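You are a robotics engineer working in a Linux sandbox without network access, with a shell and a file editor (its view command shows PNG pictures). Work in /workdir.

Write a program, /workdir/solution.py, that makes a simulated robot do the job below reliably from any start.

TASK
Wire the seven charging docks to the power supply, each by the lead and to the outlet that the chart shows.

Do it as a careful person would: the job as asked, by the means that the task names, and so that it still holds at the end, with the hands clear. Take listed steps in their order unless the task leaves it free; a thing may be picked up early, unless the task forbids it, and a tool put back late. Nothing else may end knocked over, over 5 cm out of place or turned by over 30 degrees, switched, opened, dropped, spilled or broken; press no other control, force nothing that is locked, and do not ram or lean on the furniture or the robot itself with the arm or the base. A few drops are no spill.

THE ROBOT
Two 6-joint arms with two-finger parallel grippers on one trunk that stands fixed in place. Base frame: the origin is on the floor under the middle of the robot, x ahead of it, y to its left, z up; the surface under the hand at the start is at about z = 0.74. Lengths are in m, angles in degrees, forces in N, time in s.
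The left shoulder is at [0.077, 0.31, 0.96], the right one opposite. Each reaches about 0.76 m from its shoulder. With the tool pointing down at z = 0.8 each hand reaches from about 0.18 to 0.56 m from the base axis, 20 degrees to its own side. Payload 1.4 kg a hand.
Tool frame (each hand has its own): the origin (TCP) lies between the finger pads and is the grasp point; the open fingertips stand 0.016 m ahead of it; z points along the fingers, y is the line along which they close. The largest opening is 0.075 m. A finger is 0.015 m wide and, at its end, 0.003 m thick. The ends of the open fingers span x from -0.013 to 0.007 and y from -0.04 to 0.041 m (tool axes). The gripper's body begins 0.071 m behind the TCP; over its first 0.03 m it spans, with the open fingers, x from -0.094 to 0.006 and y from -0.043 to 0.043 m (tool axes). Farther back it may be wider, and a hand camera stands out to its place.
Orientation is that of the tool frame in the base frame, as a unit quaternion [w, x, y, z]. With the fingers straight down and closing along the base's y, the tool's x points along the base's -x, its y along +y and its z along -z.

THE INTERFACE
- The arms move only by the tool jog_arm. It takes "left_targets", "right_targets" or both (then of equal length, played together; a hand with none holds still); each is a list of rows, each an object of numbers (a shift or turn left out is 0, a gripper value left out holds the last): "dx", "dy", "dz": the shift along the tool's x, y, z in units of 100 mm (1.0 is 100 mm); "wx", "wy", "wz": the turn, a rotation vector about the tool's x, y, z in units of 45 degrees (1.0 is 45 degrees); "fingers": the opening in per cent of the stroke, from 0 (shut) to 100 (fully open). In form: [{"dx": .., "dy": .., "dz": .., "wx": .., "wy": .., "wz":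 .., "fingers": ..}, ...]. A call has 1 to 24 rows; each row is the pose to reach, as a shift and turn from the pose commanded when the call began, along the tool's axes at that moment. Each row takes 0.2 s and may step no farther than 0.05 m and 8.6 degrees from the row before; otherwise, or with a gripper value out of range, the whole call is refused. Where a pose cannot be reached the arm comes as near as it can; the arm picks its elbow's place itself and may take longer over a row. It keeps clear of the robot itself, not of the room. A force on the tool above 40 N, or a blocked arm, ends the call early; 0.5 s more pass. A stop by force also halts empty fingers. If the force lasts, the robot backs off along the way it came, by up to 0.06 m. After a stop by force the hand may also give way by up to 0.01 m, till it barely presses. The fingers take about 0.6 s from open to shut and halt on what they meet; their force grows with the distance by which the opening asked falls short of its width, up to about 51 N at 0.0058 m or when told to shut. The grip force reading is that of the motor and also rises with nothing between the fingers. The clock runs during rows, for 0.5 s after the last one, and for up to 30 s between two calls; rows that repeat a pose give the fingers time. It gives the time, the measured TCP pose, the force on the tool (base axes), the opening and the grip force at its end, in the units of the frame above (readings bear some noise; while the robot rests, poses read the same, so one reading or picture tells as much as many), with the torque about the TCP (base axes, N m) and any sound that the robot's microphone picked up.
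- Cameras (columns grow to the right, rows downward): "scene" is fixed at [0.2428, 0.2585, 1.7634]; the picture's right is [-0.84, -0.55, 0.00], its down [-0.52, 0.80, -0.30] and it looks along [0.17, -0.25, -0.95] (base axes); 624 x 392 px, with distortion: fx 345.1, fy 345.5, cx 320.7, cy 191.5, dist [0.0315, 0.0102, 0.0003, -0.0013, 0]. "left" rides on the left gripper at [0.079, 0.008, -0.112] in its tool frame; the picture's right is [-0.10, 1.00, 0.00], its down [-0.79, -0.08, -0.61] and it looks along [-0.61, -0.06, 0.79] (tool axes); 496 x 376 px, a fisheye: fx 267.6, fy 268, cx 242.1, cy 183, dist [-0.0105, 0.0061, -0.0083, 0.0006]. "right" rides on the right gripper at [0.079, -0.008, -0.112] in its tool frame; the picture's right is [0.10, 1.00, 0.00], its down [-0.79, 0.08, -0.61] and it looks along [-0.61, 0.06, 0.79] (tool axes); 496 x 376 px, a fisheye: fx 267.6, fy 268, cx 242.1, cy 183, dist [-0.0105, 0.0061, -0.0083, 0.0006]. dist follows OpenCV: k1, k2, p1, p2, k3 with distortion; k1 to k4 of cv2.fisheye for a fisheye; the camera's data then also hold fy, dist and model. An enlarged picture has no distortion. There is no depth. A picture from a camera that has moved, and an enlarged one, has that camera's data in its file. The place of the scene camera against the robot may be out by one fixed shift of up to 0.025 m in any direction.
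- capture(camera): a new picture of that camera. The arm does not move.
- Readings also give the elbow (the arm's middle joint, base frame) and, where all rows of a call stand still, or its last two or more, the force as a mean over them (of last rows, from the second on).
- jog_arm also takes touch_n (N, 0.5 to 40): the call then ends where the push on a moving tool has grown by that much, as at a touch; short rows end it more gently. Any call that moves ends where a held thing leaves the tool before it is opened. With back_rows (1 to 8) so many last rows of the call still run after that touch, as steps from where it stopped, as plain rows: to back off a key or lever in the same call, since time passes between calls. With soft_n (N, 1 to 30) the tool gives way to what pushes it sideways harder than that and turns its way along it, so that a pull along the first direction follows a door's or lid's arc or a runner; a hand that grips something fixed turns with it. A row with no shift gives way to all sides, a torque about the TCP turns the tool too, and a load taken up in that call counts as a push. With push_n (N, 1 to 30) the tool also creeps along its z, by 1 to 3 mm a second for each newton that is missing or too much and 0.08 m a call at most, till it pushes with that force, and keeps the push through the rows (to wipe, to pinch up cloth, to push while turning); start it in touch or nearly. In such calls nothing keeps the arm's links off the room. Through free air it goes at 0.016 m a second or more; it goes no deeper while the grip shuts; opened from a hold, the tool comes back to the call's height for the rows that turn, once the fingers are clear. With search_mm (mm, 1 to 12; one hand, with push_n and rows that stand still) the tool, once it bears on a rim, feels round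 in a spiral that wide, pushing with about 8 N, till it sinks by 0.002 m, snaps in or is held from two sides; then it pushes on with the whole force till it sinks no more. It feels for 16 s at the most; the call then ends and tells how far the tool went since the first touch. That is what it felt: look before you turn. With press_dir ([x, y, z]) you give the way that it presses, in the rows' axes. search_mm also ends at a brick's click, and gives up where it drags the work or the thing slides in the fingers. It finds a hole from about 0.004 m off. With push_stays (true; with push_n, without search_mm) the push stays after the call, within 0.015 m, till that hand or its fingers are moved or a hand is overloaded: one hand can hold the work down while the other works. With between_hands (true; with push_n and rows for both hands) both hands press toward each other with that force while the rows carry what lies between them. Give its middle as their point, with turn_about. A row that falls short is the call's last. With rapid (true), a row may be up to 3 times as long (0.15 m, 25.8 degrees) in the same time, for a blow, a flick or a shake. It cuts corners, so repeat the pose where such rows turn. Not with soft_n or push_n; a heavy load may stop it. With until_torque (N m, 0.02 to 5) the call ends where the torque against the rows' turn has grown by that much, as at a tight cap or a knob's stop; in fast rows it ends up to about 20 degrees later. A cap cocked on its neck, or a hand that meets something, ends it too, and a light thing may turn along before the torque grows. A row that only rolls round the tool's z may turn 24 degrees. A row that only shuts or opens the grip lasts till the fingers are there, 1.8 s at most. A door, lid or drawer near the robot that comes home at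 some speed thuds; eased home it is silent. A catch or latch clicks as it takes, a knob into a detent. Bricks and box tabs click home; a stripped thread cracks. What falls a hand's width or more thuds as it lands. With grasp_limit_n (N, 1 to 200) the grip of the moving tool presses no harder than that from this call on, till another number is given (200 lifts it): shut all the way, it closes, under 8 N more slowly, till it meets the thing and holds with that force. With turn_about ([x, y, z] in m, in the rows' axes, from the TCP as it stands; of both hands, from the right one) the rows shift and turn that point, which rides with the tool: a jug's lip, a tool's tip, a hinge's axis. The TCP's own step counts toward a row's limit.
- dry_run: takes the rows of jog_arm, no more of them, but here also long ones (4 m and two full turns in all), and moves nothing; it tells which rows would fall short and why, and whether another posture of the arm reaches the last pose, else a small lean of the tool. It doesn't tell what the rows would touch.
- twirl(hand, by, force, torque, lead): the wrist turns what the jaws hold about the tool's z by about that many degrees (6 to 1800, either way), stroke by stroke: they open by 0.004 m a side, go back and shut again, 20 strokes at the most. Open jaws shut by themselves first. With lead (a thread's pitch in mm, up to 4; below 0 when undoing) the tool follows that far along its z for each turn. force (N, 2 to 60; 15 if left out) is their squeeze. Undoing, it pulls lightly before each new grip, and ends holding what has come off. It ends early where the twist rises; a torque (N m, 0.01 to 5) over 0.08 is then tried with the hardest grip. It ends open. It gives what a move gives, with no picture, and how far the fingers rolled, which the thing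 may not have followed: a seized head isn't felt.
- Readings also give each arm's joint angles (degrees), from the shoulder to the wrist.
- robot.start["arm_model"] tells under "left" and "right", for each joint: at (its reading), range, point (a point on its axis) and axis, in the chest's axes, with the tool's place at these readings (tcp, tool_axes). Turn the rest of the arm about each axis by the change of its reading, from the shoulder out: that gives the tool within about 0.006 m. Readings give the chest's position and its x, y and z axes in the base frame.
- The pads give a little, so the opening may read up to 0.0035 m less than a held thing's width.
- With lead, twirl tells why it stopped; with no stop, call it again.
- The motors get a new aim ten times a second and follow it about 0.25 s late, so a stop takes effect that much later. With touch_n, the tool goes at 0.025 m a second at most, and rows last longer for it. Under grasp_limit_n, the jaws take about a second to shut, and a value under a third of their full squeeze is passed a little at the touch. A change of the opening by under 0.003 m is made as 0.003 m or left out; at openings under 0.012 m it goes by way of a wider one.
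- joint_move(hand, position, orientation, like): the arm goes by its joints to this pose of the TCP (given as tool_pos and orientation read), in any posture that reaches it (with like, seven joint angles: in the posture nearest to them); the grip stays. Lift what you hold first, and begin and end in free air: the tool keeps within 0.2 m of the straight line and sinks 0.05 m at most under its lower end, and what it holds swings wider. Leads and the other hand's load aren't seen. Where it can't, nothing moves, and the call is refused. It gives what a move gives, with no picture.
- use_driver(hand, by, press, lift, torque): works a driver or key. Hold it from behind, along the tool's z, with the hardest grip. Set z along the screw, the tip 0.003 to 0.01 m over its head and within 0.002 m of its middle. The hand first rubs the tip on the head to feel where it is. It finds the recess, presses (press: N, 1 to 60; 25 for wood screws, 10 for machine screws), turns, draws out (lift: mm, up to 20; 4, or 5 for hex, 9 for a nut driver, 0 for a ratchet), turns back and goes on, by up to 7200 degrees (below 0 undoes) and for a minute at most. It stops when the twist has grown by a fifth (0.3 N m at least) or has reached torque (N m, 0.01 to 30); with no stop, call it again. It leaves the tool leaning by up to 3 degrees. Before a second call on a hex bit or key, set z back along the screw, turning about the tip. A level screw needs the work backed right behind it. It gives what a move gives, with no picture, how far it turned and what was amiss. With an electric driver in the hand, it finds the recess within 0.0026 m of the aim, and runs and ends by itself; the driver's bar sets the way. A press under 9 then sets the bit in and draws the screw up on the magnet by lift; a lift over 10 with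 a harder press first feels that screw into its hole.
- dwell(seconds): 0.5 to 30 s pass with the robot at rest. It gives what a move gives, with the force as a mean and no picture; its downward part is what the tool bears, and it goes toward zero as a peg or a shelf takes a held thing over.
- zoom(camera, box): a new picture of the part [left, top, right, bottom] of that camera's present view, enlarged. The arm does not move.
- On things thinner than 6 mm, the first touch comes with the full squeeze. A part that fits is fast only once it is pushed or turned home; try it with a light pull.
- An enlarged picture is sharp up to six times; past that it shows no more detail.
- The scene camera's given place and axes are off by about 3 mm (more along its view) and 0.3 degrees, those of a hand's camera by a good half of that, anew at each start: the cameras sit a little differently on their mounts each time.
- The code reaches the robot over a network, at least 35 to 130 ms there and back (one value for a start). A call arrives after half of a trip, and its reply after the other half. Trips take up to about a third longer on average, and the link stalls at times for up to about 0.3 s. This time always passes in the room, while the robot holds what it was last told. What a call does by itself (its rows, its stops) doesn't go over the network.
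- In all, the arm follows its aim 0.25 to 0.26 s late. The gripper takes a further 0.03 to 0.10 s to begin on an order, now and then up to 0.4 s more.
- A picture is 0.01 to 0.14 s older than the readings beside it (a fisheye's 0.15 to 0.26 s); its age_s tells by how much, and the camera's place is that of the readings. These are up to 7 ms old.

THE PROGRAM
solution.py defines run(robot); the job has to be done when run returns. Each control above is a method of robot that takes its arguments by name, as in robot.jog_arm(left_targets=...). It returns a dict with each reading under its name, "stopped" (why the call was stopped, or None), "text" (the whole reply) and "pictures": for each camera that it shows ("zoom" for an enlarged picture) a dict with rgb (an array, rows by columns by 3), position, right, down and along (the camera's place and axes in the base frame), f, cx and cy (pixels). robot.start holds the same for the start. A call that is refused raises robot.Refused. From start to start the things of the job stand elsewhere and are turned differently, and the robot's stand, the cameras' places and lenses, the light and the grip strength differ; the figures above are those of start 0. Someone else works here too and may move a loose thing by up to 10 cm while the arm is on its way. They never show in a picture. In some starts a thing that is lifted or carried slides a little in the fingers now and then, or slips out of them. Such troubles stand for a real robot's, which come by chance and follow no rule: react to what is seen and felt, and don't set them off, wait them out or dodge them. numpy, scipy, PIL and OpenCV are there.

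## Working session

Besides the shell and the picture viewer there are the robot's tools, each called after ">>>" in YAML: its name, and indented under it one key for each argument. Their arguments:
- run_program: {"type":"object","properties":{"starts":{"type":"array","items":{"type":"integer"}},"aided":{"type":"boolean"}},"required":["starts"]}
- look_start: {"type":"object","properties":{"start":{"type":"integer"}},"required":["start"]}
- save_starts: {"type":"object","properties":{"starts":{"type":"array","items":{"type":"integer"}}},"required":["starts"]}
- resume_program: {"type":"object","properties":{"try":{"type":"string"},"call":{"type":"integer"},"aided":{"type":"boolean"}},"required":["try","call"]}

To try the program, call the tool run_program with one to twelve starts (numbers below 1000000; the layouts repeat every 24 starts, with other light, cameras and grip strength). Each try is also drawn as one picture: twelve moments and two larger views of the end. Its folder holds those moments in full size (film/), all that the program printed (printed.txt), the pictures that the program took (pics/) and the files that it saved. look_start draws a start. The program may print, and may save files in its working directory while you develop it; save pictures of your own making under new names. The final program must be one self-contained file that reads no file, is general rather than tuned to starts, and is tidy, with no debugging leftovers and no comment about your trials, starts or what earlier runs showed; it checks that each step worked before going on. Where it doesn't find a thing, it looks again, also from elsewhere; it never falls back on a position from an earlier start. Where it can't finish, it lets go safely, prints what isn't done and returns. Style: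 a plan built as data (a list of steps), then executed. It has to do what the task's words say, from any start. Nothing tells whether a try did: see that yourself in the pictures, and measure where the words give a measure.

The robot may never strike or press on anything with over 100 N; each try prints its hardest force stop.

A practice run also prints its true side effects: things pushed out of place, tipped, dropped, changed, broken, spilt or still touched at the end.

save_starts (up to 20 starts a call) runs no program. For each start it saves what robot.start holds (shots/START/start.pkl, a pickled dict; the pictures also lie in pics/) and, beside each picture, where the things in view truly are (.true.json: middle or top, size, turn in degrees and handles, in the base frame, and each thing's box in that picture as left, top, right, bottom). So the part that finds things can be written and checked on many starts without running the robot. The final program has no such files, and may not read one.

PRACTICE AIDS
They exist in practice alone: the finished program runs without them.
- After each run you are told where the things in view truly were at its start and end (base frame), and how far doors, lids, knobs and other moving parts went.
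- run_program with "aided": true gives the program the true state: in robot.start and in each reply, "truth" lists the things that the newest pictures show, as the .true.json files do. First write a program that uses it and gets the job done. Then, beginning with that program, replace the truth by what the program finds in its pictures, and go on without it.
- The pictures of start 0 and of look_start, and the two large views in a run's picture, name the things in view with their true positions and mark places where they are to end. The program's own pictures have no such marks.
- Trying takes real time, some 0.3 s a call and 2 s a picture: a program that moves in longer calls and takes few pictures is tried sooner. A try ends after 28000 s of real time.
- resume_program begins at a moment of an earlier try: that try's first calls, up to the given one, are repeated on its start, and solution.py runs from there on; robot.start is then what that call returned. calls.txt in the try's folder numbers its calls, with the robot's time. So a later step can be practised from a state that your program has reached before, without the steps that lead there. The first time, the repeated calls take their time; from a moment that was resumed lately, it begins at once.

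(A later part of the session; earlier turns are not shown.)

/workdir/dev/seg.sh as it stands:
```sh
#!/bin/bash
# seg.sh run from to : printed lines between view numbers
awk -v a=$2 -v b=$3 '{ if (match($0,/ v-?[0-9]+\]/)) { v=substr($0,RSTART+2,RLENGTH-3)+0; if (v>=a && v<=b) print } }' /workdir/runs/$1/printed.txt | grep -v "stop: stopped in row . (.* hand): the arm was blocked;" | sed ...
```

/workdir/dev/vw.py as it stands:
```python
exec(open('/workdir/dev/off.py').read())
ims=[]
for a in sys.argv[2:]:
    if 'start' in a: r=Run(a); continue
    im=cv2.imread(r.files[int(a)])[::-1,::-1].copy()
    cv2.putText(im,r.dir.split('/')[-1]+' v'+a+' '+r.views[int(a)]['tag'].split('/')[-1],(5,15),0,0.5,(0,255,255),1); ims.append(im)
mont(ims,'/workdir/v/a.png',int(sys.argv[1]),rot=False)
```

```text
[c2604 v893] shortfalls {'battery dock': [-0.1, 0.0], 'mister dock': [0.2, 0.2], 'outlet 1': [0.0, 0.1], 'outlet 2': [0.4, 0.6], 'outlet 4': [-0.1, 0.0], 'outlet 5': [0.0, 0.0], 'outlet 6': [-0.2, -0.0], 'outlet 7': [0.0, 0.0], 'pager dock': [-0.2], 'radio dock': [-0.2, -0.2], 'scanner dock': [0.2, 0.1], 'torch dock': [0.6]} {'scrubber dock', 'outlet 3'}
[c2604 v893] TROUBLE these may not be right: outlet 3, scrubber dock
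not done: check_all - these may not be right: outlet 3, scrubber dock
[c2604 v893] ===== finish ()
real time 5126 in calls 4955

start 158: the program ran to its end; ended at 1826 s after 1233 calls; force stops 0; side effects: none; picture: runs/026_start158/film.png
truly, at the start (base frame, m): red lead middle [0.242, 0.188, 0.744]; red plug middle [0.325, 0.272, 0.747], turned 126.0 degrees; red plug middle [0.346, 0.238, 0.748], turned 124.0 degrees; blue lead middle [0.406, 0.281, 0.743]; blue plug middle [0.513, 0.232, 0.747], turned 54.0 degrees; blue plug middle [0.486, 0.195, 0.747], turned 54.0 degrees; yellow lead middle [0.344, 0.141, 0.743]; yellow plug middle [0.445, 0.094, 0.747], turned 48.0 degrees; yellow plug middle [0.426, 0.051, 0.747], turned 52.0 degrees; green lead middle [0.272, -0.009, 0.743]; green plug middle [0.389, -0.003, 0.747], turned 82.0 degrees; green plug middle [0.382, -0.048, 0.747], turned 82.0 degrees; white lead middle [0.356, -0.151, 0.743]; white plug middle [0.459, -0.092, 0.747], turned 109.0 degrees; white plug middle [0.472, -0.137, 0.747], turned 110.0 degrees; orange lead middle [0.283, -0.202, 0.745]
truly, at the end (base frame, m): red lead middle [0.423, 0.167, 0.767]; red plug middle [0.556, 0.16, 0.819], turned 90.0 degrees; red plug middle [0.481, 0.1, 0.764], turned 90.0 degrees; blue lead middle [0.451, -0.055, 0.789]; blue plug middle [0.556, -0.02, 0.819], turned -83.0 degrees; blue plug middle [0.481, 0.02, 0.764], turned -91.0 degrees; yellow lead middle [0.428, -0.08, 0.769]; yellow plug middle [0.556, -0.11, 0.819], turned 90.0 degrees; yellow plug middle [0.481, -0.14, 0.764], turned 90.0 degrees; green lead middle [0.437, 0.174, 0.776]; green plug middle [0.481, 0.06, 0.764], turned 90.0 degrees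; green plug middle [0.556, 0.25, 0.819], turned 90.0 degrees; white lead middle [0.433, 0.065, 0.774]; white plug middle [0.481, -0.02, 0.764], turned 89.0 degrees; white plug middle [0.556, 0.07, 0.819], turned 90.0 degrees; orange lead middle [0.426, -0.221, 0.765]
7 -0.14  1.6 ] 0.0134 
[c1178 v186]   push (8, 11, 11) [9.62 0.21 2.04] 0.0134 
[c1179 v186]   push (11, 15, 18, 20, 20) [18.9   0.72  3.59] 0.0134 snap
[c1186 v187] survey right -30 blue(-172.4 -53.5 -19.2 h-112.0 p-4.0)
[c1188 v188] crossing 0
[c1188 v188] RESULT blue -160/1 insert 0.06 (-169.3 -55.0 -19.0 h-113.6 p0.4)
[c1188 v188] ===== connect ('scrubber dock',)
[c1190 v189] survey right -42 blue(-172.4 -55.2 -19.1 h-112.2 p-4.9)
[c1192 v190] crossing 0
[c1192 v190] choice insert left 0.06 (-169.9 -54.2 -19.4 h-113.7 p0.1) 1 place (-169.9 -54.2 -19.4 h-113.7 p0.1) hold (11.2 0.0 -12.2 h0.0 p-6.0)
[c1196 v191] hover (-174.2 -57.5 -15.9 h-114.3 p1.5) 1.00 (-173.1 -55.5 -14.7 h-114.4 p0.2) 1.00 (-172.1 -56.0 -9.1 h-112.9 p0.9) 0.24 (-173.6 -56.4 -15.3 h-114.4 p0.9) 1.00
[c1198 v191] down 1.2 [ 1.08 -1.74  1.17]
[c1199 v191] grip 0.0134
[c1201 v192] held (10.7 0.5 -12.8 h0.5 p-4.5) 0.91 heel [-7.58 -0.41 -4.69] expected [-5.4   0.   -3.31] w 0.0134
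[c1201 v192] fit True draped False
[c1202 v192]   haul (-149.1 -12.5 79.2 h-114.5 p7.1) strain 0.3 0.0134
[c1203 v192]   haul (-92.4 -12.3 78.1 h-76.6 p6.1) strain 0.3 0.0134
[c1204 v192]   haul (-34.9 -8.8 82.8 h-38.7 p5.1) strain 0.2 0.0134
[c1205 v192]   haul (18.7 -1.4 83.8 h-0.6 p4.6) strain 0.5 0.0134
[c1206 v192]   haul (16.6 0.6 57.1 h-0.2 p4.3) strain 0.4 0.0134
[c1209 v194] held (10.0 0.5 -12.4 h0.0 p-4.8) 0.88 heel [-6.8 -0.5 -5. ] expected [-7.57 -0.42 -4.69] w 0.0134
[c1209 v194] socket True [0.   1.28 0.9 ] tip [-13.06  -2.18  -0.62] bias [-0.14  0.09 -0.4  -0.24  0.09 -0.19] elbow 62
[c1213 v194] near [-7.87 -0.18 -0.52]
[c1214 v194] poke [ 4.97  1.48 -1.82]
[c1215 v194]   push (4, 4) [ 6.83 -0.32  1.24] 0.0134 
[c1216 v194]   push (8, 11, 11) [12.03  0.37  2.38] 0.0134 
[c1217 v194]   push (11, 15, 18, 20, 20) [16.41  1.41  3.4 ] 0.0134 
[c1218 v194]   stop: stopped in row 7 (left hand): the arm was blocked; the commanded pose is now the measured one
[c1218 v194]   push (12, 18, 23, 26, 26) [16.93 -0.02  2.53] 0.0134 snap
[c1222 v194] ===== check_all ()
[c1232 v198] shortfalls {'battery dock': [-0.1, -0.1], 'mister dock': [0.1, -0.1], 'outlet 1': [0.2, 0.4], 'outlet 2': [-0.2, 0.1], 'outlet 3': [-0.0, -0.1], 'outlet 4': [0.1, -0.1], 'outlet 5': [-0.1, 0.0], 'outlet 6': [-0.1, 0.0], 'outlet 7': [0.2, 0.1], 'pager dock': [-0.0], 'radio dock': [-0.1, 0.0], 'scanner dock': [0.2, 0.4], 'scrubber dock': [0.6, -0.0], 'torch dock': [-0.0]} set()
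[c1232 v198] ===== finish ()
real time 3153 in calls 3083

start 161: the program ran to its end; ended at 1829 s after 1223 calls; force stops 0; side effects: none; picture: runs/026_start161/film.png
truly, at the start (base frame, m): red lead middle [0.386, 0.167, 0.744]; red plug middle [0.492, 0.193, 0.747], turned 87.0 degrees; red plug middle [0.509, 0.143, 0.747], turned 88.0 degrees; blue lead middle [0.293, 0.168, 0.743]; blue plug middle [0.403, 0.126, 0.747], turned 60.0 degrees; blue plug middle [0.379, 0.088, 0.747], turned 58.0 degrees; yellow lead middle [0.306, 0.074, 0.743]; yellow plug middle [0.417, 0.035, 0.747], turned 59.0 degrees; yellow plug middle [0.393, -0.005, 0.747], turned 59.0 degrees; green lead middle [0.308, -0.086, 0.743]; green plug middle [0.421, -0.056, 0.747], turned 93.0 degrees; green plug middle [0.424, -0.102, 0.747], turned 93.0 degrees; white lead middle [0.318, -0.163, 0.743]; white plug middle [0.434, -0.145, 0.747], turned 88.0 degrees; white plug middle [0.432, -0.191, 0.747], turned 88.0 degrees; orange lead middle [0.298, -0.281, 0.743]
truly, at the end (base frame, m): red lead middle [0.423, 0.119, 0.768]; red plug middle [0.556, 0.11, 0.819], turned 90.0 degrees; red plug middle [0.481, 0.05, 0.764], turned 90.0 degrees; blue lead middle [0.445, -0.096, 0.786]; blue plug middle [0.556, -0.07, 0.819], turned 90.0 degrees; blue plug middle [0.481, -0.03, 0.764], turned 90.0 degrees; yellow lead middle [0.426, -0.134, 0.768]; yellow plug middle [0.556, -0.16, 0.819], turned 89.0 degrees; yellow plug middle [0.481, -0.19, 0.764], turned 90.0 degrees; green lead middle [0.436, 0.124, 0.777]; green plug middle [0.481, 0.01, 0.764], turned 90.0 degrees; green plug middle [0.556, 0.2, 0.819], turned 90.0 degrees; white lead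 middle [0.433, 0.014, 0.775]; white plug middle [0.481, -0.07, 0.764], turned 89.0 degrees; white plug middle [0.556, 0.02, 0.819], turned 91.0 degrees; orange lead middle [0.423, -0.266, 0.767]
  1.2  0.95] tip [-14.32  -0.95  -0.84] bias [-0.09 -0.18  0.02 -0.31  0.03 -0.08] elbow 81
[c1166 v190] near [-5.08 -0.59  0.26]
[c1167 v190] poke [ 4.24 -0.12  0.09]
[c1168 v190]   push (4, 4) [5.88 0.73 1.43] 0.0136 
[c1169 v190]   push (8, 11, 11) [11.51  2.13  2.31] 0.0136 
[c1170 v190]   push (11, 15, 18, 20, 20) [20.09  3.88  3.67] 0.0136 snap
[c1177 v191] survey right -30 blue(-128.3 4.7 -19.2 h-61.2 p2.1)
[c1179 v192] crossing 0
[c1179 v192] RESULT blue -160/0 insert 0.00 (-129.9 3.4 -19.4 h-59.8 p-2.3)
[c1179 v192] ===== connect ('scrubber dock',)
[c1181 v193] survey right -13 blue(-129.4 3.5 -19.3 h-60.9 p2.0)
[c1183 v194] crossing 0
[c1183 v194] choice insert right 0.00 (-130.0 2.6 -19.5 h-59.8 p-2.5) 1 place (-130.0 2.6 -19.5 h-59.8 p-2.5) hold (11.0 0.0 -11.0 h0.0 p0.0)
[c1186 v195] hover (-127.9 -0.5 -17.4 h-59.9 p0.8) 1.00 (-129.7 2.1 -15.2 h-59.6 p-1.4) 0.98 (-133.2 7.2 -10.8 h-59.3 p-5.5) 0.61 (-128.2 -0.2 -17.1 h-59.8 p0.7) 1.00
[c1192 v195] down 2.4 [3.19 2.82 1.03]
[c1193 v195] grip 0.0136
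[c1195 v196] held (13.8 0.7 -11.2 h-0.6 p1.2) 0.77 heel [-11.1   -0.84  -5.45] expected [-8.98  0.   -5.01] w 0.0134
[c1195 v196] fit True draped False
[c1196 v196]   haul (-142.5 27.4 79.6 h-60.0 p2.2) strain 0.4 0.0134
[c1197 v196]   haul (-92.7 18.5 77.3 h-39.5 p0.7) strain 0.1 0.0134
[c1198 v196]   haul (-35.1 7.0 80.5 h-19.9 p-0.2) strain 0.3 0.0134
[c1199 v196]   haul (16.8 0.7 84.5 h0.9 p-0.6) strain 0.1 0.0134
[c1200 v196]   haul (16.7 0.6 57.8 h0.8 p-1.0) strain 0.4 0.0134
[c1203 v198] held (13.8 0.5 -11.1 h0.0 p0.8) 0.86 heel [-11.09  -0.45  -5.6 ] expected [-11.09  -0.82  -5.46] w 0.0134
[c1203 v198] socket True [-0.    0.22  0.5 ] tip [-15.24  -0.08  -1.08] bias [-0.02  0.15 -0.41 -0.01 -0.13  0.18] elbow 84
[c1204 v198] near [-2.99 -0.27  0.45]
[c1205 v198] poke [ 5.71  0.34 -0.25]
[c1206 v198]   push (4, 4) [ 7.86 -0.74  1.06] 0.0134 
[c1207 v198]   push (8, 11, 11) [12.76 -2.62  2.07] 0.0134 
[c1208 v198]   push (11, 15, 18, 20, 20) [20.92 -4.35  4.12] 0.0134 snap
[c1212 v198] ===== check_all ()
[c1222 v202] shortfalls {'battery dock': [-0.2, -0.2], 'mister dock': [0.2, 0.0], 'outlet 1': [0.0, 0.1], 'outlet 2': [-0.0, -0.0], 'outlet 3': [-0.2, -0.2], 'outlet 4': [0.1, 0.2], 'outlet 5': [-0.1, 0.0], 'outlet 6': [-0.3, 0.1], 'outlet 7': [0.2, 0.0], 'pager dock': [-0.1], 'radio dock': [-0.2, -0.0], 'scanner dock': [0.7, 0.1], 'scrubber dock': [0.1, 0.0], 'torch dock': [0.2]} set()
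[c1222 v202] ===== finish ()
real time 2973 in calls 2898

start 163: the program ran to its end; ended at 1729 s after 1119 calls; force stops 0; side effects: none; picture: runs/026_start163/film.png
truly, at the start (base frame, m): red lead middle [0.391, 0.122, 0.744]; red plug middle [0.49, 0.184, 0.747], turned 110.0 degrees; red plug middle [0.507, 0.142, 0.747], turned 111.0 degrees; blue lead middle [0.356, 0.1, 0.746]; blue plug middle [0.474, 0.084, 0.748], turned 75.0 degrees; blue plug middle [0.456, 0.038, 0.747], turned 69.0 degrees; yellow lead middle [0.288, -0.03, 0.743]; yellow plug middle [0.403, -0.013, 0.747], turned 87.0 degrees; yellow plug middle [0.401, -0.059, 0.747], turned 87.0 degrees; green lead middle [0.309, -0.113, 0.743]; green plug middle [0.425, -0.1, 0.747], turned 85.0 degrees; green plug middle [0.421, -0.146, 0.747], turned 85.0 degrees; white lead middle [0.306, -0.234, 0.743]; white plug middle [0.413, -0.189, 0.747], turned 99.0 degrees; white plug middle [0.423, -0.234, 0.747], turned 104.0 degrees; orange lead middle [0.26, -0.3, 0.745]
truly, at the end (base frame, m): red lead middle [0.429, 0.074, 0.799]; red plug middle [0.555, 0.06, 0.819], turned 89.0 degrees; red plug middle [0.479, 0.0, 0.765], turned 89.0 degrees; blue lead middle [0.454, -0.125, 0.79]; blue plug middle [0.556, -0.12, 0.819], turned 90.0 degrees; blue plug middle [0.481, -0.08, 0.764], turned -90.0 degrees; yellow lead middle [0.442, -0.18, 0.771]; yellow plug middle [0.481, -0.24, 0.764], turned 90.0 degrees; yellow plug middle [0.556, -0.21, 0.819], turned 90.0 degrees; green lead middle [0.43, 0.07, 0.793]; green plug middle [0.481, -0.04, 0.764], turned 89.0 degrees; green plug middle [0.556, 0.15, 0.819], turned 91.0 degrees; white lead middle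 [0.436, -0.035, 0.767]; white plug middle [0.481, -0.12, 0.764], turned 89.0 degrees; white plug middle [0.556, -0.03, 0.819], turned 90.0 degrees; orange lead middle [0.443, -0.315, 0.77]
 v171]   push (8, 11, 11) [12.69  1.1   1.39] 0.0136 
[c1066 v171]   stop: stopped in row 5 (left hand): the arm was blocked; the commanded pose is now the measured one
[c1066 v171]   push (11, 15, 18, 20, 20) [14.92 -0.13  0.82] 0.0136 snap
[c1074 v172] survey right -30 blue(-147.9 2.7 -19.7 h-46.9 p1.9)
[c1076 v173] crossing 0
[c1076 v173] RESULT blue -160/1 insert 0.00 (-148.2 0.7 -19.9 h-45.8 p-1.5)
[c1076 v173] ===== connect ('scrubber dock',)
[c1078 v174] survey right -14 blue(-147.7 1.6 -19.8 h-45.6 p0.0)
[c1080 v175] crossing 0
[c1080 v175] choice insert right 0.00 (-149.5 0.3 -20.4 h-46.0 p-2.1) 1 place (-149.5 0.3 -20.4 h-46.0 p-2.1) hold (11.0 0.0 -11.0 h0.0 p0.0)
[c1083 v176] hover (-146.7 -1.7 -18.1 h-45.8 p-0.1) 0.93 (-148.9 0.2 -16.1 h-45.6 p-2.0) 0.93 (-154.4 5.6 -11.2 h-46.5 p-4.3) 0.59 (-147.3 -1.2 -17.5 h-45.7 p-0.4) 0.93
[c1085 v176] down 1.2 [0.92 1.19 1.21]
[c1086 v176] grip 0.0136
[c1088 v177] held (11.4 0.1 -12.1 h0.0 p1.4) 0.73 heel [-8.73 -0.14 -4.54] expected [-8.34  0.   -4.81] w 0.0136
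[c1088 v177] fit True draped False
[c1089 v177]   haul (-183.8 37.0 79.8 h-46.1 p0.2) strain 0.3 0.0136
[c1090 v177]   haul (-115.9 22.5 81.5 h-31.1 p-0.4) strain 0.3 0.0136
[c1091 v177]   haul (-48.5 11.1 82.3 h-15.4 p-0.9) strain 0.4 0.0136
[c1092 v177]   haul (19.5 0.5 83.0 h0.0 p-0.9) strain 0.2 0.0136
[c1093 v177]   haul (17.9 1.4 57.4 h0.1 p-1.1) strain 0.2 0.0136
[c1096 v179] held (10.9 0.1 -11.8 h0.2 p1.2) 0.88 heel [-8.18 -0.06 -4.85] expected [-8.73 -0.13 -4.54] w 0.0136
[c1096 v179] socket True [ 0.   -0.13  0.13] tip [-13.93   0.82  -0.8 ] bias [ 0.09  0.16 -0.39  0.07  0.12  0.03] elbow 88
[c1099 v179] near [-5.88  0.13 -0.42]
[c1100 v179] poke [ 4.55 -2.66 -3.2 ]
[c1101 v179]   push (4, 4) [ 6.93 -0.26  0.69] 0.0136 
[c1102 v179]   push (8, 11, 11) [11.33 -1.24  1.99] 0.0136 
[c1103 v179]   stop: stopped in row 5 (right hand): the arm was blocked; the commanded pose is now the measured one
[c1103 v179]   push (11, 15, 18, 20, 20) [15.28 -0.22  1.08] 0.0136 snap
[c1107 v179] ===== check_all ()
[c1118 v183] shortfalls {'battery dock': [-0.0, 0.0], 'mister dock': [-0.0, -0.1], 'outlet 1': [0.7, 0.9], 'outlet 2': [-0.1, 0.0], 'outlet 3': [0.0, -0.0], 'outlet 4': [0.2, 0.1], 'outlet 5': [-0.3, -0.1], 'outlet 6': [-0.1, 0.0], 'outlet 7': [0.1, 0.1], 'pager dock': [-0.2], 'radio dock': [0.0, 0.0], 'scanner dock': [0.2, 0.1], 'scrubber dock': [0.1, -0.0], 'torch dock': [-0.0]} set()
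[c1118 v183] ===== finish ()
real time 2993 in calls 2926

start 166: the program ran to its end; ended at 1808 s after 1212 calls; force stops 0; side effects: none; picture: runs/026_start166/film.png
truly, at the start (base frame, m): red lead middle [0.395, 0.156, 0.743]; red plug middle [0.497, 0.215, 0.747], turned 108.0 degrees; red plug middle [0.511, 0.171, 0.747], turned 108.0 degrees; blue lead middle [0.279, 0.086, 0.744]; blue plug middle [0.383, 0.142, 0.748], turned 107.0 degrees; blue plug middle [0.396, 0.097, 0.747], turned 107.0 degrees; yellow lead middle [0.349, 0.072, 0.748]; yellow plug middle [0.465, 0.081, 0.747], turned 82.0 degrees; yellow plug middle [0.458, 0.035, 0.747], turned 81.0 degrees; green lead middle [0.307, -0.013, 0.743]; green plug middle [0.422, -0.038, 0.747], turned 67.0 degrees; green plug middle [0.404, -0.08, 0.747], turned 67.0 degrees; white lead middle [0.335, -0.204, 0.743]; white plug middle [0.428, -0.133, 0.747], turned 117.0 degrees; white plug middle [0.448, -0.174, 0.747], turned 117.0 degrees; orange lead middle [0.396, -0.329, 0.744]
truly, at the end (base frame, m): red lead middle [0.423, 0.116, 0.767]; red plug middle [0.556, 0.11, 0.819], turned 90.0 degrees; red plug middle [0.481, 0.05, 0.764], turned 90.0 degrees; blue lead middle [0.44, 0.002, 0.787]; blue plug middle [0.556, -0.07, 0.819], turned 88.0 degrees; blue plug middle [0.48, -0.03, 0.764], turned 90.0 degrees; yellow lead middle [0.421, -0.141, 0.773]; yellow plug middle [0.556, -0.16, 0.819], turned 90.0 degrees; yellow plug middle [0.481, -0.19, 0.764], turned 90.0 degrees; green lead middle [0.436, 0.124, 0.777]; green plug middle [0.481, 0.01, 0.764], turned 90.0 degrees; green plug middle [0.556, 0.2, 0.819], turned 90.0 degrees; white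 lead middle [0.434, 0.015, 0.772]; white plug middle [0.481, -0.07, 0.764], turned 89.0 degrees; white plug middle [0.556, 0.02, 0.818], turned 90.0 degrees; orange lead middle [0.423, -0.267, 0.768]
w 0.0134
[c1152 v191] fit True draped False
[c1153 v191]   haul (-177.2 96.6 77.3 h109.0 p1.4) strain 0.2 0.0134
[c1154 v191]   haul (-111.2 68.9 79.1 h73.1 p0.5) strain 0.1 0.0134
[c1155 v191]   haul (-45.2 35.2 79.5 h36.7 p-0.9) strain 0.1 0.0134
[c1156 v191]   haul (14.9 0.5 80.0 h0.8 p-1.6) strain 0.4 0.0134
[c1157 v191]   haul (14.6 -0.1 54.5 h0.5 p-1.8) strain 0.2 0.0134
[c1160 v193] held (13.4 -0.1 -10.1 h-0.0 p1.9) 0.9 heel [-10.81   0.09  -6.44] expected [-10.73   0.06  -6.53] w 0.0134
[c1160 v193] socket True [ 0.   -0.04  0.4 ] tip [-11.77   0.27  -0.81] bias [ 0.05  0.1  -0.33 -0.04  0.26  0.  ] elbow 70
[c1162 v193] near [-3.68  0.42  0.25]
[c1163 v193] poke [3.91 0.44 0.41]
[c1164 v193]   push (4, 4) [6.3  0.33 1.12] 0.0134 
[c1165 v193]   push (8, 11, 11) [11.1   0.15  1.99] 0.0134 
[c1166 v193]   push (11, 15, 18, 20, 20) [19.46 -0.13  3.28] 0.0134 snap
[c1170 v193] ===== check_all ()
[c1180 v197] shortfalls {'battery dock': [-0.1, -0.2], 'mister dock': [0.2, 0.0], 'outlet 1': [0.2, 0.5], 'outlet 2': [-0.1, -0.0], 'outlet 3': [-0.0, -0.1], 'outlet 4': [0.1, 0.2], 'outlet 5': [-0.1, -0.0], 'outlet 6': [-0.3, 0.0], 'outlet 7': [0.2, 0.1], 'pager dock': [-0.0], 'radio dock': [-0.2, -0.1], 'scanner dock': [0.9, 1.0], 'scrubber dock': [0.5, 0.5], 'torch dock': [0.1]} set()
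[c1180 v197] ===== reseat ('scanner dock', np.float64(0.0009361050637167814))
[c1188 v199] hover (62.5 91.1 54.8 h0.4 p0.3) 1.00 (58.9 91.2 57.3 h0.2 p-2.2) 1.00 (58.0 90.8 66.2 h-1.0 p0.7) 0.20
[c1190 v199] down -0.3 [-2.22  0.7  -0.26]
[c1191 v199] grip 0.0134
[c1192 v199]   push (4, 4) [13.08  1.99  0.86] 0.0134 
[c1193 v199]   push (8, 11, 11) [15.23  3.8   1.79] 0.0134 
[c1194 v199]   stop: stopped in row 5 (left hand): the arm was blocked; the commanded pose is now the measured one
[c1194 v199]   push (11, 15, 18, 20, 20) [14.1   2.28  1.12] 0.0134 
[c1196 v199]   stop: stopped in row 8 (left hand): the arm was blocked; the commanded pose is now the measured one
[c1196 v199]   push (12, 18, 23, 26, 26) [14.1   2.15  1.23] 0.0134 
[c1210 v203] shortfalls {'battery dock': [-0.1, -0.1], 'mister dock': [0.2, -0.0], 'outlet 1': [0.1, 0.5], 'outlet 2': [0.0, 0.0], 'outlet 3': [-0.1, -0.1], 'outlet 4': [0.1, 0.2], 'outlet 5': [-0.1, -0.1], 'outlet 6': [-0.3, -0.0], 'outlet 7': [0.2, 0.1], 'pager dock': [-0.1], 'radio dock': [-0.4, -0.1], 'scanner dock': [0.6, 1.0], 'scrubber dock': [0.4, 0.6], 'torch dock': [0.2]} set()
[c1210 v203] ===== finish ()
real time 3025 in calls 2956
```

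```bash
cd /workdir; dev/sum.sh 026 | cut -c1-900; grep -h RESULT runs/026*/printed.txt | awk '{print $4,$5,$6,$7,$8,$9,$11}' | sort | awk '{k=$1" "$2; a[k]=a[k]" | "substr($3,1,1)$4" "$5" "$6} END{for(k in a) print k, a[k]}' | sort
```

```text
## 026_start144 MODE X
 back:blue@19 back:yellow@20+put o1@25~. radio@31~. back:blue@37 back:yellow@38 o2@39. torch@45. back:blue@51 back:yellow@52 o4@53. scanner@61~. back:purple@75+put+put+put o6@88. pager@94. o5@100. battery@106. o7@112+DRAW.. OVER@121+POP.. OVER@129+POP. OVER@136+POP. mister@143. o3@149+DRAW. OVER@157+POP. OVER@164+POP. OVER@171+POP. scrubber@178. check_all:@184
## 026_start145 MODE X
 back:blue@18+put+put+put back:yellow@31+put o1@36~. radio@42. back:blue@48 back:yellow@49 o2@50. torch@56+put+put+put+put. back:blue@78 back:yellow@79 o4@80... scanner@89. back:purple@95+put+put o6@104. pager@110. o5@116. battery@122. o7@128+tug+DRAW. OVER@139+POP. OVER@146+POP. OVER@153+POP. mister@160. o3@166+DRAW. OVER@174+POP. OVER@181+POP. OVER@188+POP. scrubber@195. check_all:@201 reseat:o1 np.float6@205 reseat:o2 np.float6@207[v209 fingers missed green] reseat:o2 np.float6@209[v211 fingers missed green] reseat:o4 np.float6@211 reseat:o2 np.float6@217[v219 fingers missed green] reseat:o2 np.float6@219[v221 fingers missed green] reseat:o2 np.float6@225 reseat:torch np.flo@231
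## 026_start146 MODE X
 back:blue@19 back:yellow@20+put o1@25~. radio@31. back:blue@37 back:yellow@38 o2@39. torch@45. back:blue@51 back:yellow@52 o4@53. scanner@59~. back:purple@65+DRAW+put o6@70[v73 fingers missed orange] o6@73. pager@79. o5@85. battery@91. o7@97+DRAW. OVER@105+POP. OVER@112+POP. OVER@119+POP. mister@126. o3@132+tug+DRAW.[v142 right arm was stopped on its way] scrubber@142+tug. check_all:@151 reseat:torch np.flo@155
## 026_start147 MODE X
 back:blue@19+put+tug back:yellow@27+put o1@32~. radio@38~. back:blue@44 back:yellow@45 o2@46. torch@52. back:blue@58 back:yellow@59 o4@60. scanner@66~. back:purple@72+put o6@77. pager@83. o5@89+put. battery@99+put. o7@109+put+DRAW. OVER@121+POP. OVER@128+POP. OVER@135+POP. mister@142. o3@148+DRAW. OVER@156+POP. OVER@163+POP. OVER@170+POP. scrubber@177. check_all:@183
## 026_start149 MODE X
 back:blue@19+put+put back:yellow@28 o1@29~. radio@35~. back:blue@41 back:yellow@42 o2@43. torch@49. back:blue@55 back:yellow@56 o4@57. scanner@63~. back:purple@69+put o6@74[v77 right arm does not reach there] o6@77[v80 right arm does not reach there] o6@80+put. pager@90+put. o5@100+put. battery@110. o7@116+DRAW..... OVER@128[v130 fingers missed yellow] mister@130. o3@136+tug+DRAW[v145 blue has shifted in fingers] o3@145+DRAW. OVER@154+POP. OVER@161+POP. OVER@168+POP. scrubber@175. check_all:@181
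## 026_start152 MODE X
 back:blue@19+put+put back:yellow@28+put o1@33~. radio@39~. back:blue@45+tug+put back:yellow@53 o2@54...[v62 green did not snap into outlet 2] o2@62 torch@65+put. back:blue@75 back:yellow@76 o4@77... scanner@85~. back:purple@91+put+put o6@100. pager@106. o5@112+put. battery@122. o7@128[v131 fingers missed yellow] o7@131+tug+DRAW. OVER@142+POP. OVER@149+POP. OVER@156+POP. mister@163. o3@169+tug[v172 blue lead is snagged] o3@172+DRAW. OVER@180+POP. OVER@187+POP. OVER@194+POP. scrubber@201. check_all:@207
## 026_start153 MODE X
 back:blue@19+put back:yellow@24 o1@25~. radio@31~. back:blue@37+tug back:yellow@41 o2@42. torch@48+put+tug. back:blue@61 back:yellow@62 o4@63. scanner@69~. back:purple@75+put o6@80. pager@86. o5@92. battery@98+put. o7@108+DRAW. OVER@116+POP. OVER@123+POP. OVER@130+POP. mister@137. o3@143+DRAW.[v173 no loose blue is in sight] scrubber@173[v200 no loose blue is in sight] scrubber@200[v227 no loose blue is in sight] OVER@227+POP. scrubber@232. check_all:@238
## 026_start157 MODE X
 back:blue@19+put+put back:yellow@28+put o1@33~. radio@39~. back:blue@45 back:yellow@46+tug+tug[v52 fingers do not have yellow cable alone] back:yellow@52+DRAW+put o2@57. torch@63. back:blue@69+tug+DRAW+put back:yellow@77+put o4@82. scanner@88. back:purple@95+put+put o6@104. pager@110. o5@116+DRAW. battery@122. o7@128+DRAW. OVER@136+POP. OVER@143+POP. OVER@150+POP. mister@157. o3@163[v190 no loose blue is in sight] o3@190[v217 no loose blue is in sight] o3@217[v244 no loose blue is in sight] o3@244[v271 no loose blue is in sight] o3@271[v298 no loose blue is in sight] o3@298[v325 no loose blue is in sight] o3@325[v352 no loose blue is in sight] o3@352[v379 no loose blue is in sight]
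  not done: wire blue outlet 3 scrubber dock - no loose blue plug is in sight check_all:@379 o3@383[v410 no loose blue is in sight] o3@410[v437 no loose blue is in sight] o3@437[v464 no loose blue is in sight] o3@468[v495 no loose blue is in sight] o3@495[v522 no loose blue is in sight] o3@522[v549 no loose blue is in sight] o3@553[v580 no loose blue is in sight] o3@580[v607 no loose blue is in sight] o3@607[v634 no loose blue is in sight] o3@638[v665 no loose blue is in sight] o3@665[v692 no loose blue is in sight] o3@692[v719 no loose blue is in sight] o3@723[v750 no loose blue is in sight] o3@750[v777 no loose blue is in sight] o3@777[v804 no loose blue is in sight] o3@808[v835 no loose blue is in sight] o3@835[v862 no loose blue is in sight] o3@862[v889 no loose blue is in sight][v893 these may not be right: outlet 3, scrubb]
  not done: check_all - these may not be right: outlet 3, scrubber dock
## 026_start158 MODE X
 back:blue@19+put+put back:yellow@28+put+put o1@37~. radio@43~. back:blue@49 back:yellow@50 o2@51. torch@57. back:blue@63 back:yellow@64 o4@65. scanner@71+put~. back:purple@81+put+put+DRAW+put o6@94+DRAW. pager@100[v103 orange is no longer where it was] pager@103+tug. o5@112. battery@118. o7@124+DRAW. OVER@132+POP. OVER@139+POP. OVER@146+POP. mister@153. o3@159+DRAW. OVER@167+POP. OVER@174+POP. OVER@181+POP. scrubber@188. check_all:@194
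## 026_start161 MODE X
 back:blue@19+put+put back:yellow@28+put+put+put+put o1@44~. radio@50. back:blue@56 back:yellow@57 o2@58. torch@64. back:blue@70 back:yellow@71 o4@72. scanner@78~. back:purple@84+put+put+put o6@97. pager@103. o5@109+put. battery@119. o7@125+DRAW. OVER@133+POP. OVER@140+POP.[v147 no hand can get at yellow] mister@147[v149 no hand can get at yellow] mister@149+tug[v151 right arm was stopped on its way] OVER@151+POP. mister@156. o3@162+DRAW. OVER@170+POP.. OVER@178+POP. OVER@185+POP. scrubber@192. check_all:@198
## 026_start163 MODE X
 back:blue@19+put+put back:yellow@28+put o1@33~. radio@39~. back:blue@45+tug back:yellow@49 o2@50. torch@56. back:blue@62 back:yellow@63 o4@64. scanner@70~. back:purple@76+put o6@81. pager@87. o5@93+DRAW. battery@99. o7@105+DRAW. OVER@113+POP. OVER@120+POP. OVER@127+POP. mister@134. o3@140+put+DRAW. OVER@152+POP. OVER@159+POP. OVER@166+POP. scrubber@173. check_all:@179
## 026_start166 MODE X
 back:blue@19+tug back:yellow@23+put+put+put+put o1@39~. radio@45~. back:blue@51 back:yellow@52 o2@53. torch@59. back:blue@65 back:yellow@66 o4@67. scanner@73~. back:purple@79+put+put o6@88. pager@94. o5@100. battery@106. o7@112+DRAW[v116 right arm was stopped on its way] o7@116+DRAW. OVER@124+POP. OVER@131+POP. OVER@138+POP. mister@145+tug. o3@154+DRAW. OVER@162+POP+POP+POP+POP. OVER@169+POP. OVER@176+POP. scrubber@184+tug. check_all:@193 reseat:scanner np.f@197
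blue -120/0  | i0.00 (-119.0 -41.6 | i0.01 (-139.6 -19.3 | i0.04 (-105.9 -27.3 | i0.06 (-101.4 -18.1 | i0.09 (-113.2 10.2 | i0.13 (-141.2 -47.2 | i0.13 (-70.3 8.1 | t0.29 (-107.5 -7.2
blue -120/1  | i0.00 (-120.3 24.1 | i0.02 (-125.5 -54.1 | i0.02 (-151.0 -13.4 | i0.06 (-186.6 -27.9 | i0.09 (-130.0 -26.3 | i0.10 (-111.8 -29.4 | i0.12 (-137.6 -55.5 | i0.16 (-125.1 -34.7
blue -160/0  | i0.00 (-129.9 3.4 | i0.00 (-136.0 14.6 | i0.03 (-133.8 -85.7 | m0.24 (-111.8 3.9
blue -160/1  | i0.00 (-148.2 0.7 | i0.01 (-197.5 -32.5 | i0.02 (-162.6 -40.7 | i0.06 (-169.3 -55.0 | i0.13 (-64.9 -10.0 | t0.28 (-73.0 107.2 | t0.32 (-160.0 -31.0
blue first  | i0.00 (-139.8 -107.5 | i0.00 (-157.8 -71.2 | i0.00 (-164.0 7.1 | i0.01 (-148.9 -32.9 | i0.27 (-265.3 10.6 | m0.21 (-129.0 7.0 | m0.77 (-258.5 25.5 | t0.27 (-138.3 -23.1 | t0.32 (-282.2 22.7
yellow -120/0  | i0.00 (-106.9 -24.5 | i0.00 (-52.3 -9.5 | i0.00 (-86.3 -27.3 | i0.00 (-88.9 -22.0 | i0.01 (-103.3 -52.6 | i0.12 (-90.9 -44.0 | i0.26 (-45.9 -56.1 | t0.28 (-49.8 -39.8
yellow -120/1  | i0.00 (-140.3 -26.7 | i0.00 (-152.4 -37.9 | i0.00 (-161.1 -35.2 | i0.00 (-170.3 44.8 | i0.00 (-232.5 16.6 | i0.00 (-58.7 -28.3 | m0.24 (-225.7 -57.6
yellow -160/0  | i0.00 (-101.0 -32.1 | i0.00 (-188.7 -5.0 | i0.00 (-254.6 -26.7 | i0.01 (-71.0 -40.5 | i0.01 (-97.1 -42.3 | i0.05 (-73.3 7.7 | i0.27 (-66.7 -40.7 | t0.27 (-69.1 -54.4
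yellow -160/1  | i0.00 (-110.6 22.7 | i0.00 (-167.4 -18.8 | i0.00 (-178.8 -35.9 | i0.00 (-184.4 -29.5 | i0.00 (-201.5 -36.0 | i0.00 (-257.1 48.6 | i0.01 (-269.9 -38.3 | m0.24 (-209.4 -32.1
yellow first  | i0.00 (-112.6 8.6 | i0.00 (-117.6 26.7 | i0.00 (-121.8 13.4 | i0.00 (-178.5 -27.8 | i0.00 (-180.7 -4.1 | i0.00 (-184.8 -31.1 | i0.00 (-185.3 -30.3 | i0.00 (-186.5 -35.1 | i0.00 (-214.9 -30.3 | i0.00 (-225.3 29.4 | i0.06 (-121.4 -112.8 | m0.23 (-280.5 -74.0
```

```bash
cd /workdir; dev/seg.sh 026_start157 66 82 150 | grep -v "hover\|crossing\|push " | head -70; python3 dev/vw.py 4 026_start157 69 70 73 74 76 77 78 82 83 88 89 95 026_start153 151 152 153 155
```

```text
[c310 v66] down -0.9 [-1.69 2.34 -0.95]
[c311 v66] grip 0.0133
[c313 v67] held (12.2 0.2 -10.3 h0.0 p1.2) 0.87 heel [-9.51 -0.22 -6.34] expected [-7.28 0. -5.73] w 0.0133
[c313 v67] fit True draped False
[c314 v67] haul (-97.6 40.5 78.0 h-7.3 p0.3) strain 0.2 0.0133
[c315 v67] haul (-68.8 97.1 79.5 h-5.8 p-0.3) strain 0.4 0.0137
[c316 v67] haul (-41.1 154.8 79.0 h-3.8 p-0.3) strain 0.3 0.0137
[c317 v67] haul (-13.5 212.7 77.3 h-2.2 p-1.1) strain 0.4 0.0137
[c318 v67] haul (16.8 269.7 78.2 h0.2 p-1.3) strain 0.2 0.0137
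[c319 v67] haul (17.1 269.0 55.2 h0.0 p-1.3) strain 0.7 0.0137
[c322 v69] held (12.0 0.2 -10.2 h-0.2 p1.0) 0.91 heel [-9.3 -0.19 -6.47] expected [-9.51 -0.19 -6.33] w 0.0137
[c322 v69] socket True [-0. 0.44 -1.35] tip [-13.51 0.07 1.67] bias [-0.09 -0.14 -0.4 -0.13 0.22 -0.05] elbow 100
[c325 v69] near [-4.61 -0.58 -0.04]
[c326 v69] poke [ 4.29 -0.36 -0.7 ]
[c333 v69] ===== move_back ('blue',)
[c335 v70] survey left 175 blue(-181.7 175.4 -19.4 h-125.3 p-8.4) blue(-94.1 143.7 -18.1 h-69.3 p-0.3)
[c337 v71] choice tug left 0.31 (-89.0 146.3 -19.2 h-69.1 p-1.9) 1 place (-122.1 245.2 -22.7 h-72.1 p0.0) hold (5.7 0.0 -9.4 h0.0 p27.0)
[c337 v71] tug blue (-155.0 240.0 -17.5 h-60.0 p0.0)
[c340 v72] cable -2.0 0.67
[c344 v72] down 2.2 [ 4.21 -2.29 1.05]
[c345 v72] grip 0.0022
[c346 v72] haul (-129.2 272.1 -15.4 h-72.7 p-28.0) strain 0.5 0.0022
[c347 v72] haul (-166.3 259.5 6.9 h-60.3 p-27.0) strain 0.2 0.0022
[c348 v72] haul (-185.9 296.0 -16.9 h-59.8 p-26.3) strain 0.6 0.0022
[c354 v73] survey left 208 blue(-171.6 183.9 -19.4 h-123.4 p-5.1) blue(-164.6 256.6 -19.6 h-108.3 p-9.8)
[c356 v74] choice move left 0.56 (-169.0 183.2 -20.1 h-125.8 p1.7) 1 place (-169.0 183.2 -20.1 h-125.8 p1.7) hold (11.0 0.0 -11.0 h0.0 p0.0)
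[c363 v75] down 0.4 [ 1.8 -0.91 0.39]
[c364 v75] grip 0.0133
[c366 v76] held (10.1 0.1 -11.4 h-0.2 p1.3) 0.88 heel [-7.38 -0.17 -5.31] expected [-8.19 0. -5.08] w 0.0133
[c366 v76] fit False draped False
[c366 v76] draw out [-145. 183.87]
[c367 v76] haul (-134.7 206.2 75.2 h-65.4 p15.5) strain 0.7 0.0133
[c368 v76] haul (-127.0 216.9 122.9 h-0.4 p29.7) strain 0.3 0.0133
[c369 v76] haul (-117.4 217.6 179.9 h0.2 p22.3) strain 0.3 0.0133
[c370 v76] haul (-107.1 218.8 242.1 h0.1 p15.1) strain 0.2 0.0133
[c371 v76] haul (-116.4 218.9 297.5 h0.2 p15.0) strain 0.2 0.0133
[c372 v76] haul (-127.9 218.7 352.1 h-0.1 p15.1) strain 0.2 0.0133
[c373 v76] haul (-126.8 218.5 403.5 h-0.1 p22.0) strain 0.4 0.0133
[c374 v76] haul (-126.4 217.8 457.4 h0.2 p30.1) strain 0.4 0.0133
[c375 v76] haul (-126.1 217.9 509.1 h0.1 p37.4) strain 0.6 0.0133
[c376 v76] haul (-126.2 219.8 558.1 h-0.4 p44.6) strain 0.8 0.0133
[c377 v76] haul (-104.0 189.1 565.8 h0.6 p59.9) strain 1.7 0.0133
[c378 v76] haul (-98.2 182.0 511.9 h0.4 p45.4) strain 0.3 0.0133
[c379 v76] haul (-99.0 183.2 456.9 h0.0 p30.6) strain 0.5 0.0133
[c380 v76] haul (-100.0 183.8 411.8 h-0.2 p22.2) strain 0.5 0.0133
[c381 v76] haul (-102.0 184.1 373.1 h0.2 p15.3) strain 0.1 0.0133
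[c382 v76] haul (-135.3 201.1 333.0 h0.2 p7.9) strain 0.5 0.0133
[c383 v76] haul (-163.4 213.3 290.3 h-0.0 p0.2) strain 0.2 0.0133
[c384 v76] haul (-149.2 248.3 250.8 h-0.2 p-0.1) strain 0.6 0.0133
[c385 v76] haul (-133.8 283.1 209.7 h-0.1 p-0.1) strain 0.7 0.0133
[c386 v76] haul (-119.7 283.8 161.1 h-0.3 p-0.5) strain 0.6 0.0133
[c387 v76] haul (-104.4 284.0 118.7 h0.2 p0.0) strain 0.4 0.0133
[c387 v76] put blue (-110.0 120.0 -17.5 h0.0 p0.0)
[c388 v76] haul (-106.4 230.1 96.2 h0.2 p-0.1) strain 0.3 0.0133
[c389 v76] haul (-107.2 175.6 73.4 h0.2 p-0.8) strain 0.2 0.0133
[c390 v76] haul (-106.7 118.0 52.6 h0.2 p-1.1) strain 0.3 0.0133
[c391 v76] haul (-110.4 120.3 -5.5 h0.2 p-1.3) strain 0.1 0.0133
[c398 v77] survey left 152 blue(-291.9 215.6 -19.7 h-131.7 p-3.0) blue(-116.4 115.9 -19.3 h-22.0 p-6.2)
[c398 v77] ===== move_back ('yellow',)
[c400 v78] survey left 131 yellow(-138.4 186.3 -19.4 h-143.1 p7.0) yellow(-156.0 211.9 -18.6 h-132.8 p3.4)
[c402 v79] choice move left 0.39 (-153.7 212.4 -18.8 h-131.1 p0.2) 2 place (-153.7 212.4 -18.8 h-131.1 p0.2) hold (5.0 0.0 -14.5 h0.0 p0.0)
[c408 v80] down 1.6 [1.29 0.2 1.56]
[c409 v80] grip 0.0133
[c411 v81] held (4.9 0.2 -15.9 h-2.3 p0.5) 0.93 heel [-2.06 -0.29 -0.98] expected [-3.44 0. -0.67] w 0.0133
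[c411 v81] fit False draped True
[c411 v81] put yellow (-125.0 150.0 -17.5 h0.0 p0.0)
[c412 v81] haul (-126.0 180.7 27.9 h-64.7 p0.4) strain 0.1 0.0133
[c413 v81] haul (-123.5 153.7 22.1 h2.1 p-1.3) strain 0.6 0.0137
[c414 v81] haul (-122.8 155.0 -1.5 h2.7 p-1.0) strain 1.6 0.0137
[c421 v82] survey left 168 yellow(-122.3 137.9 -19.1 h-20.7 p-5.8)
```

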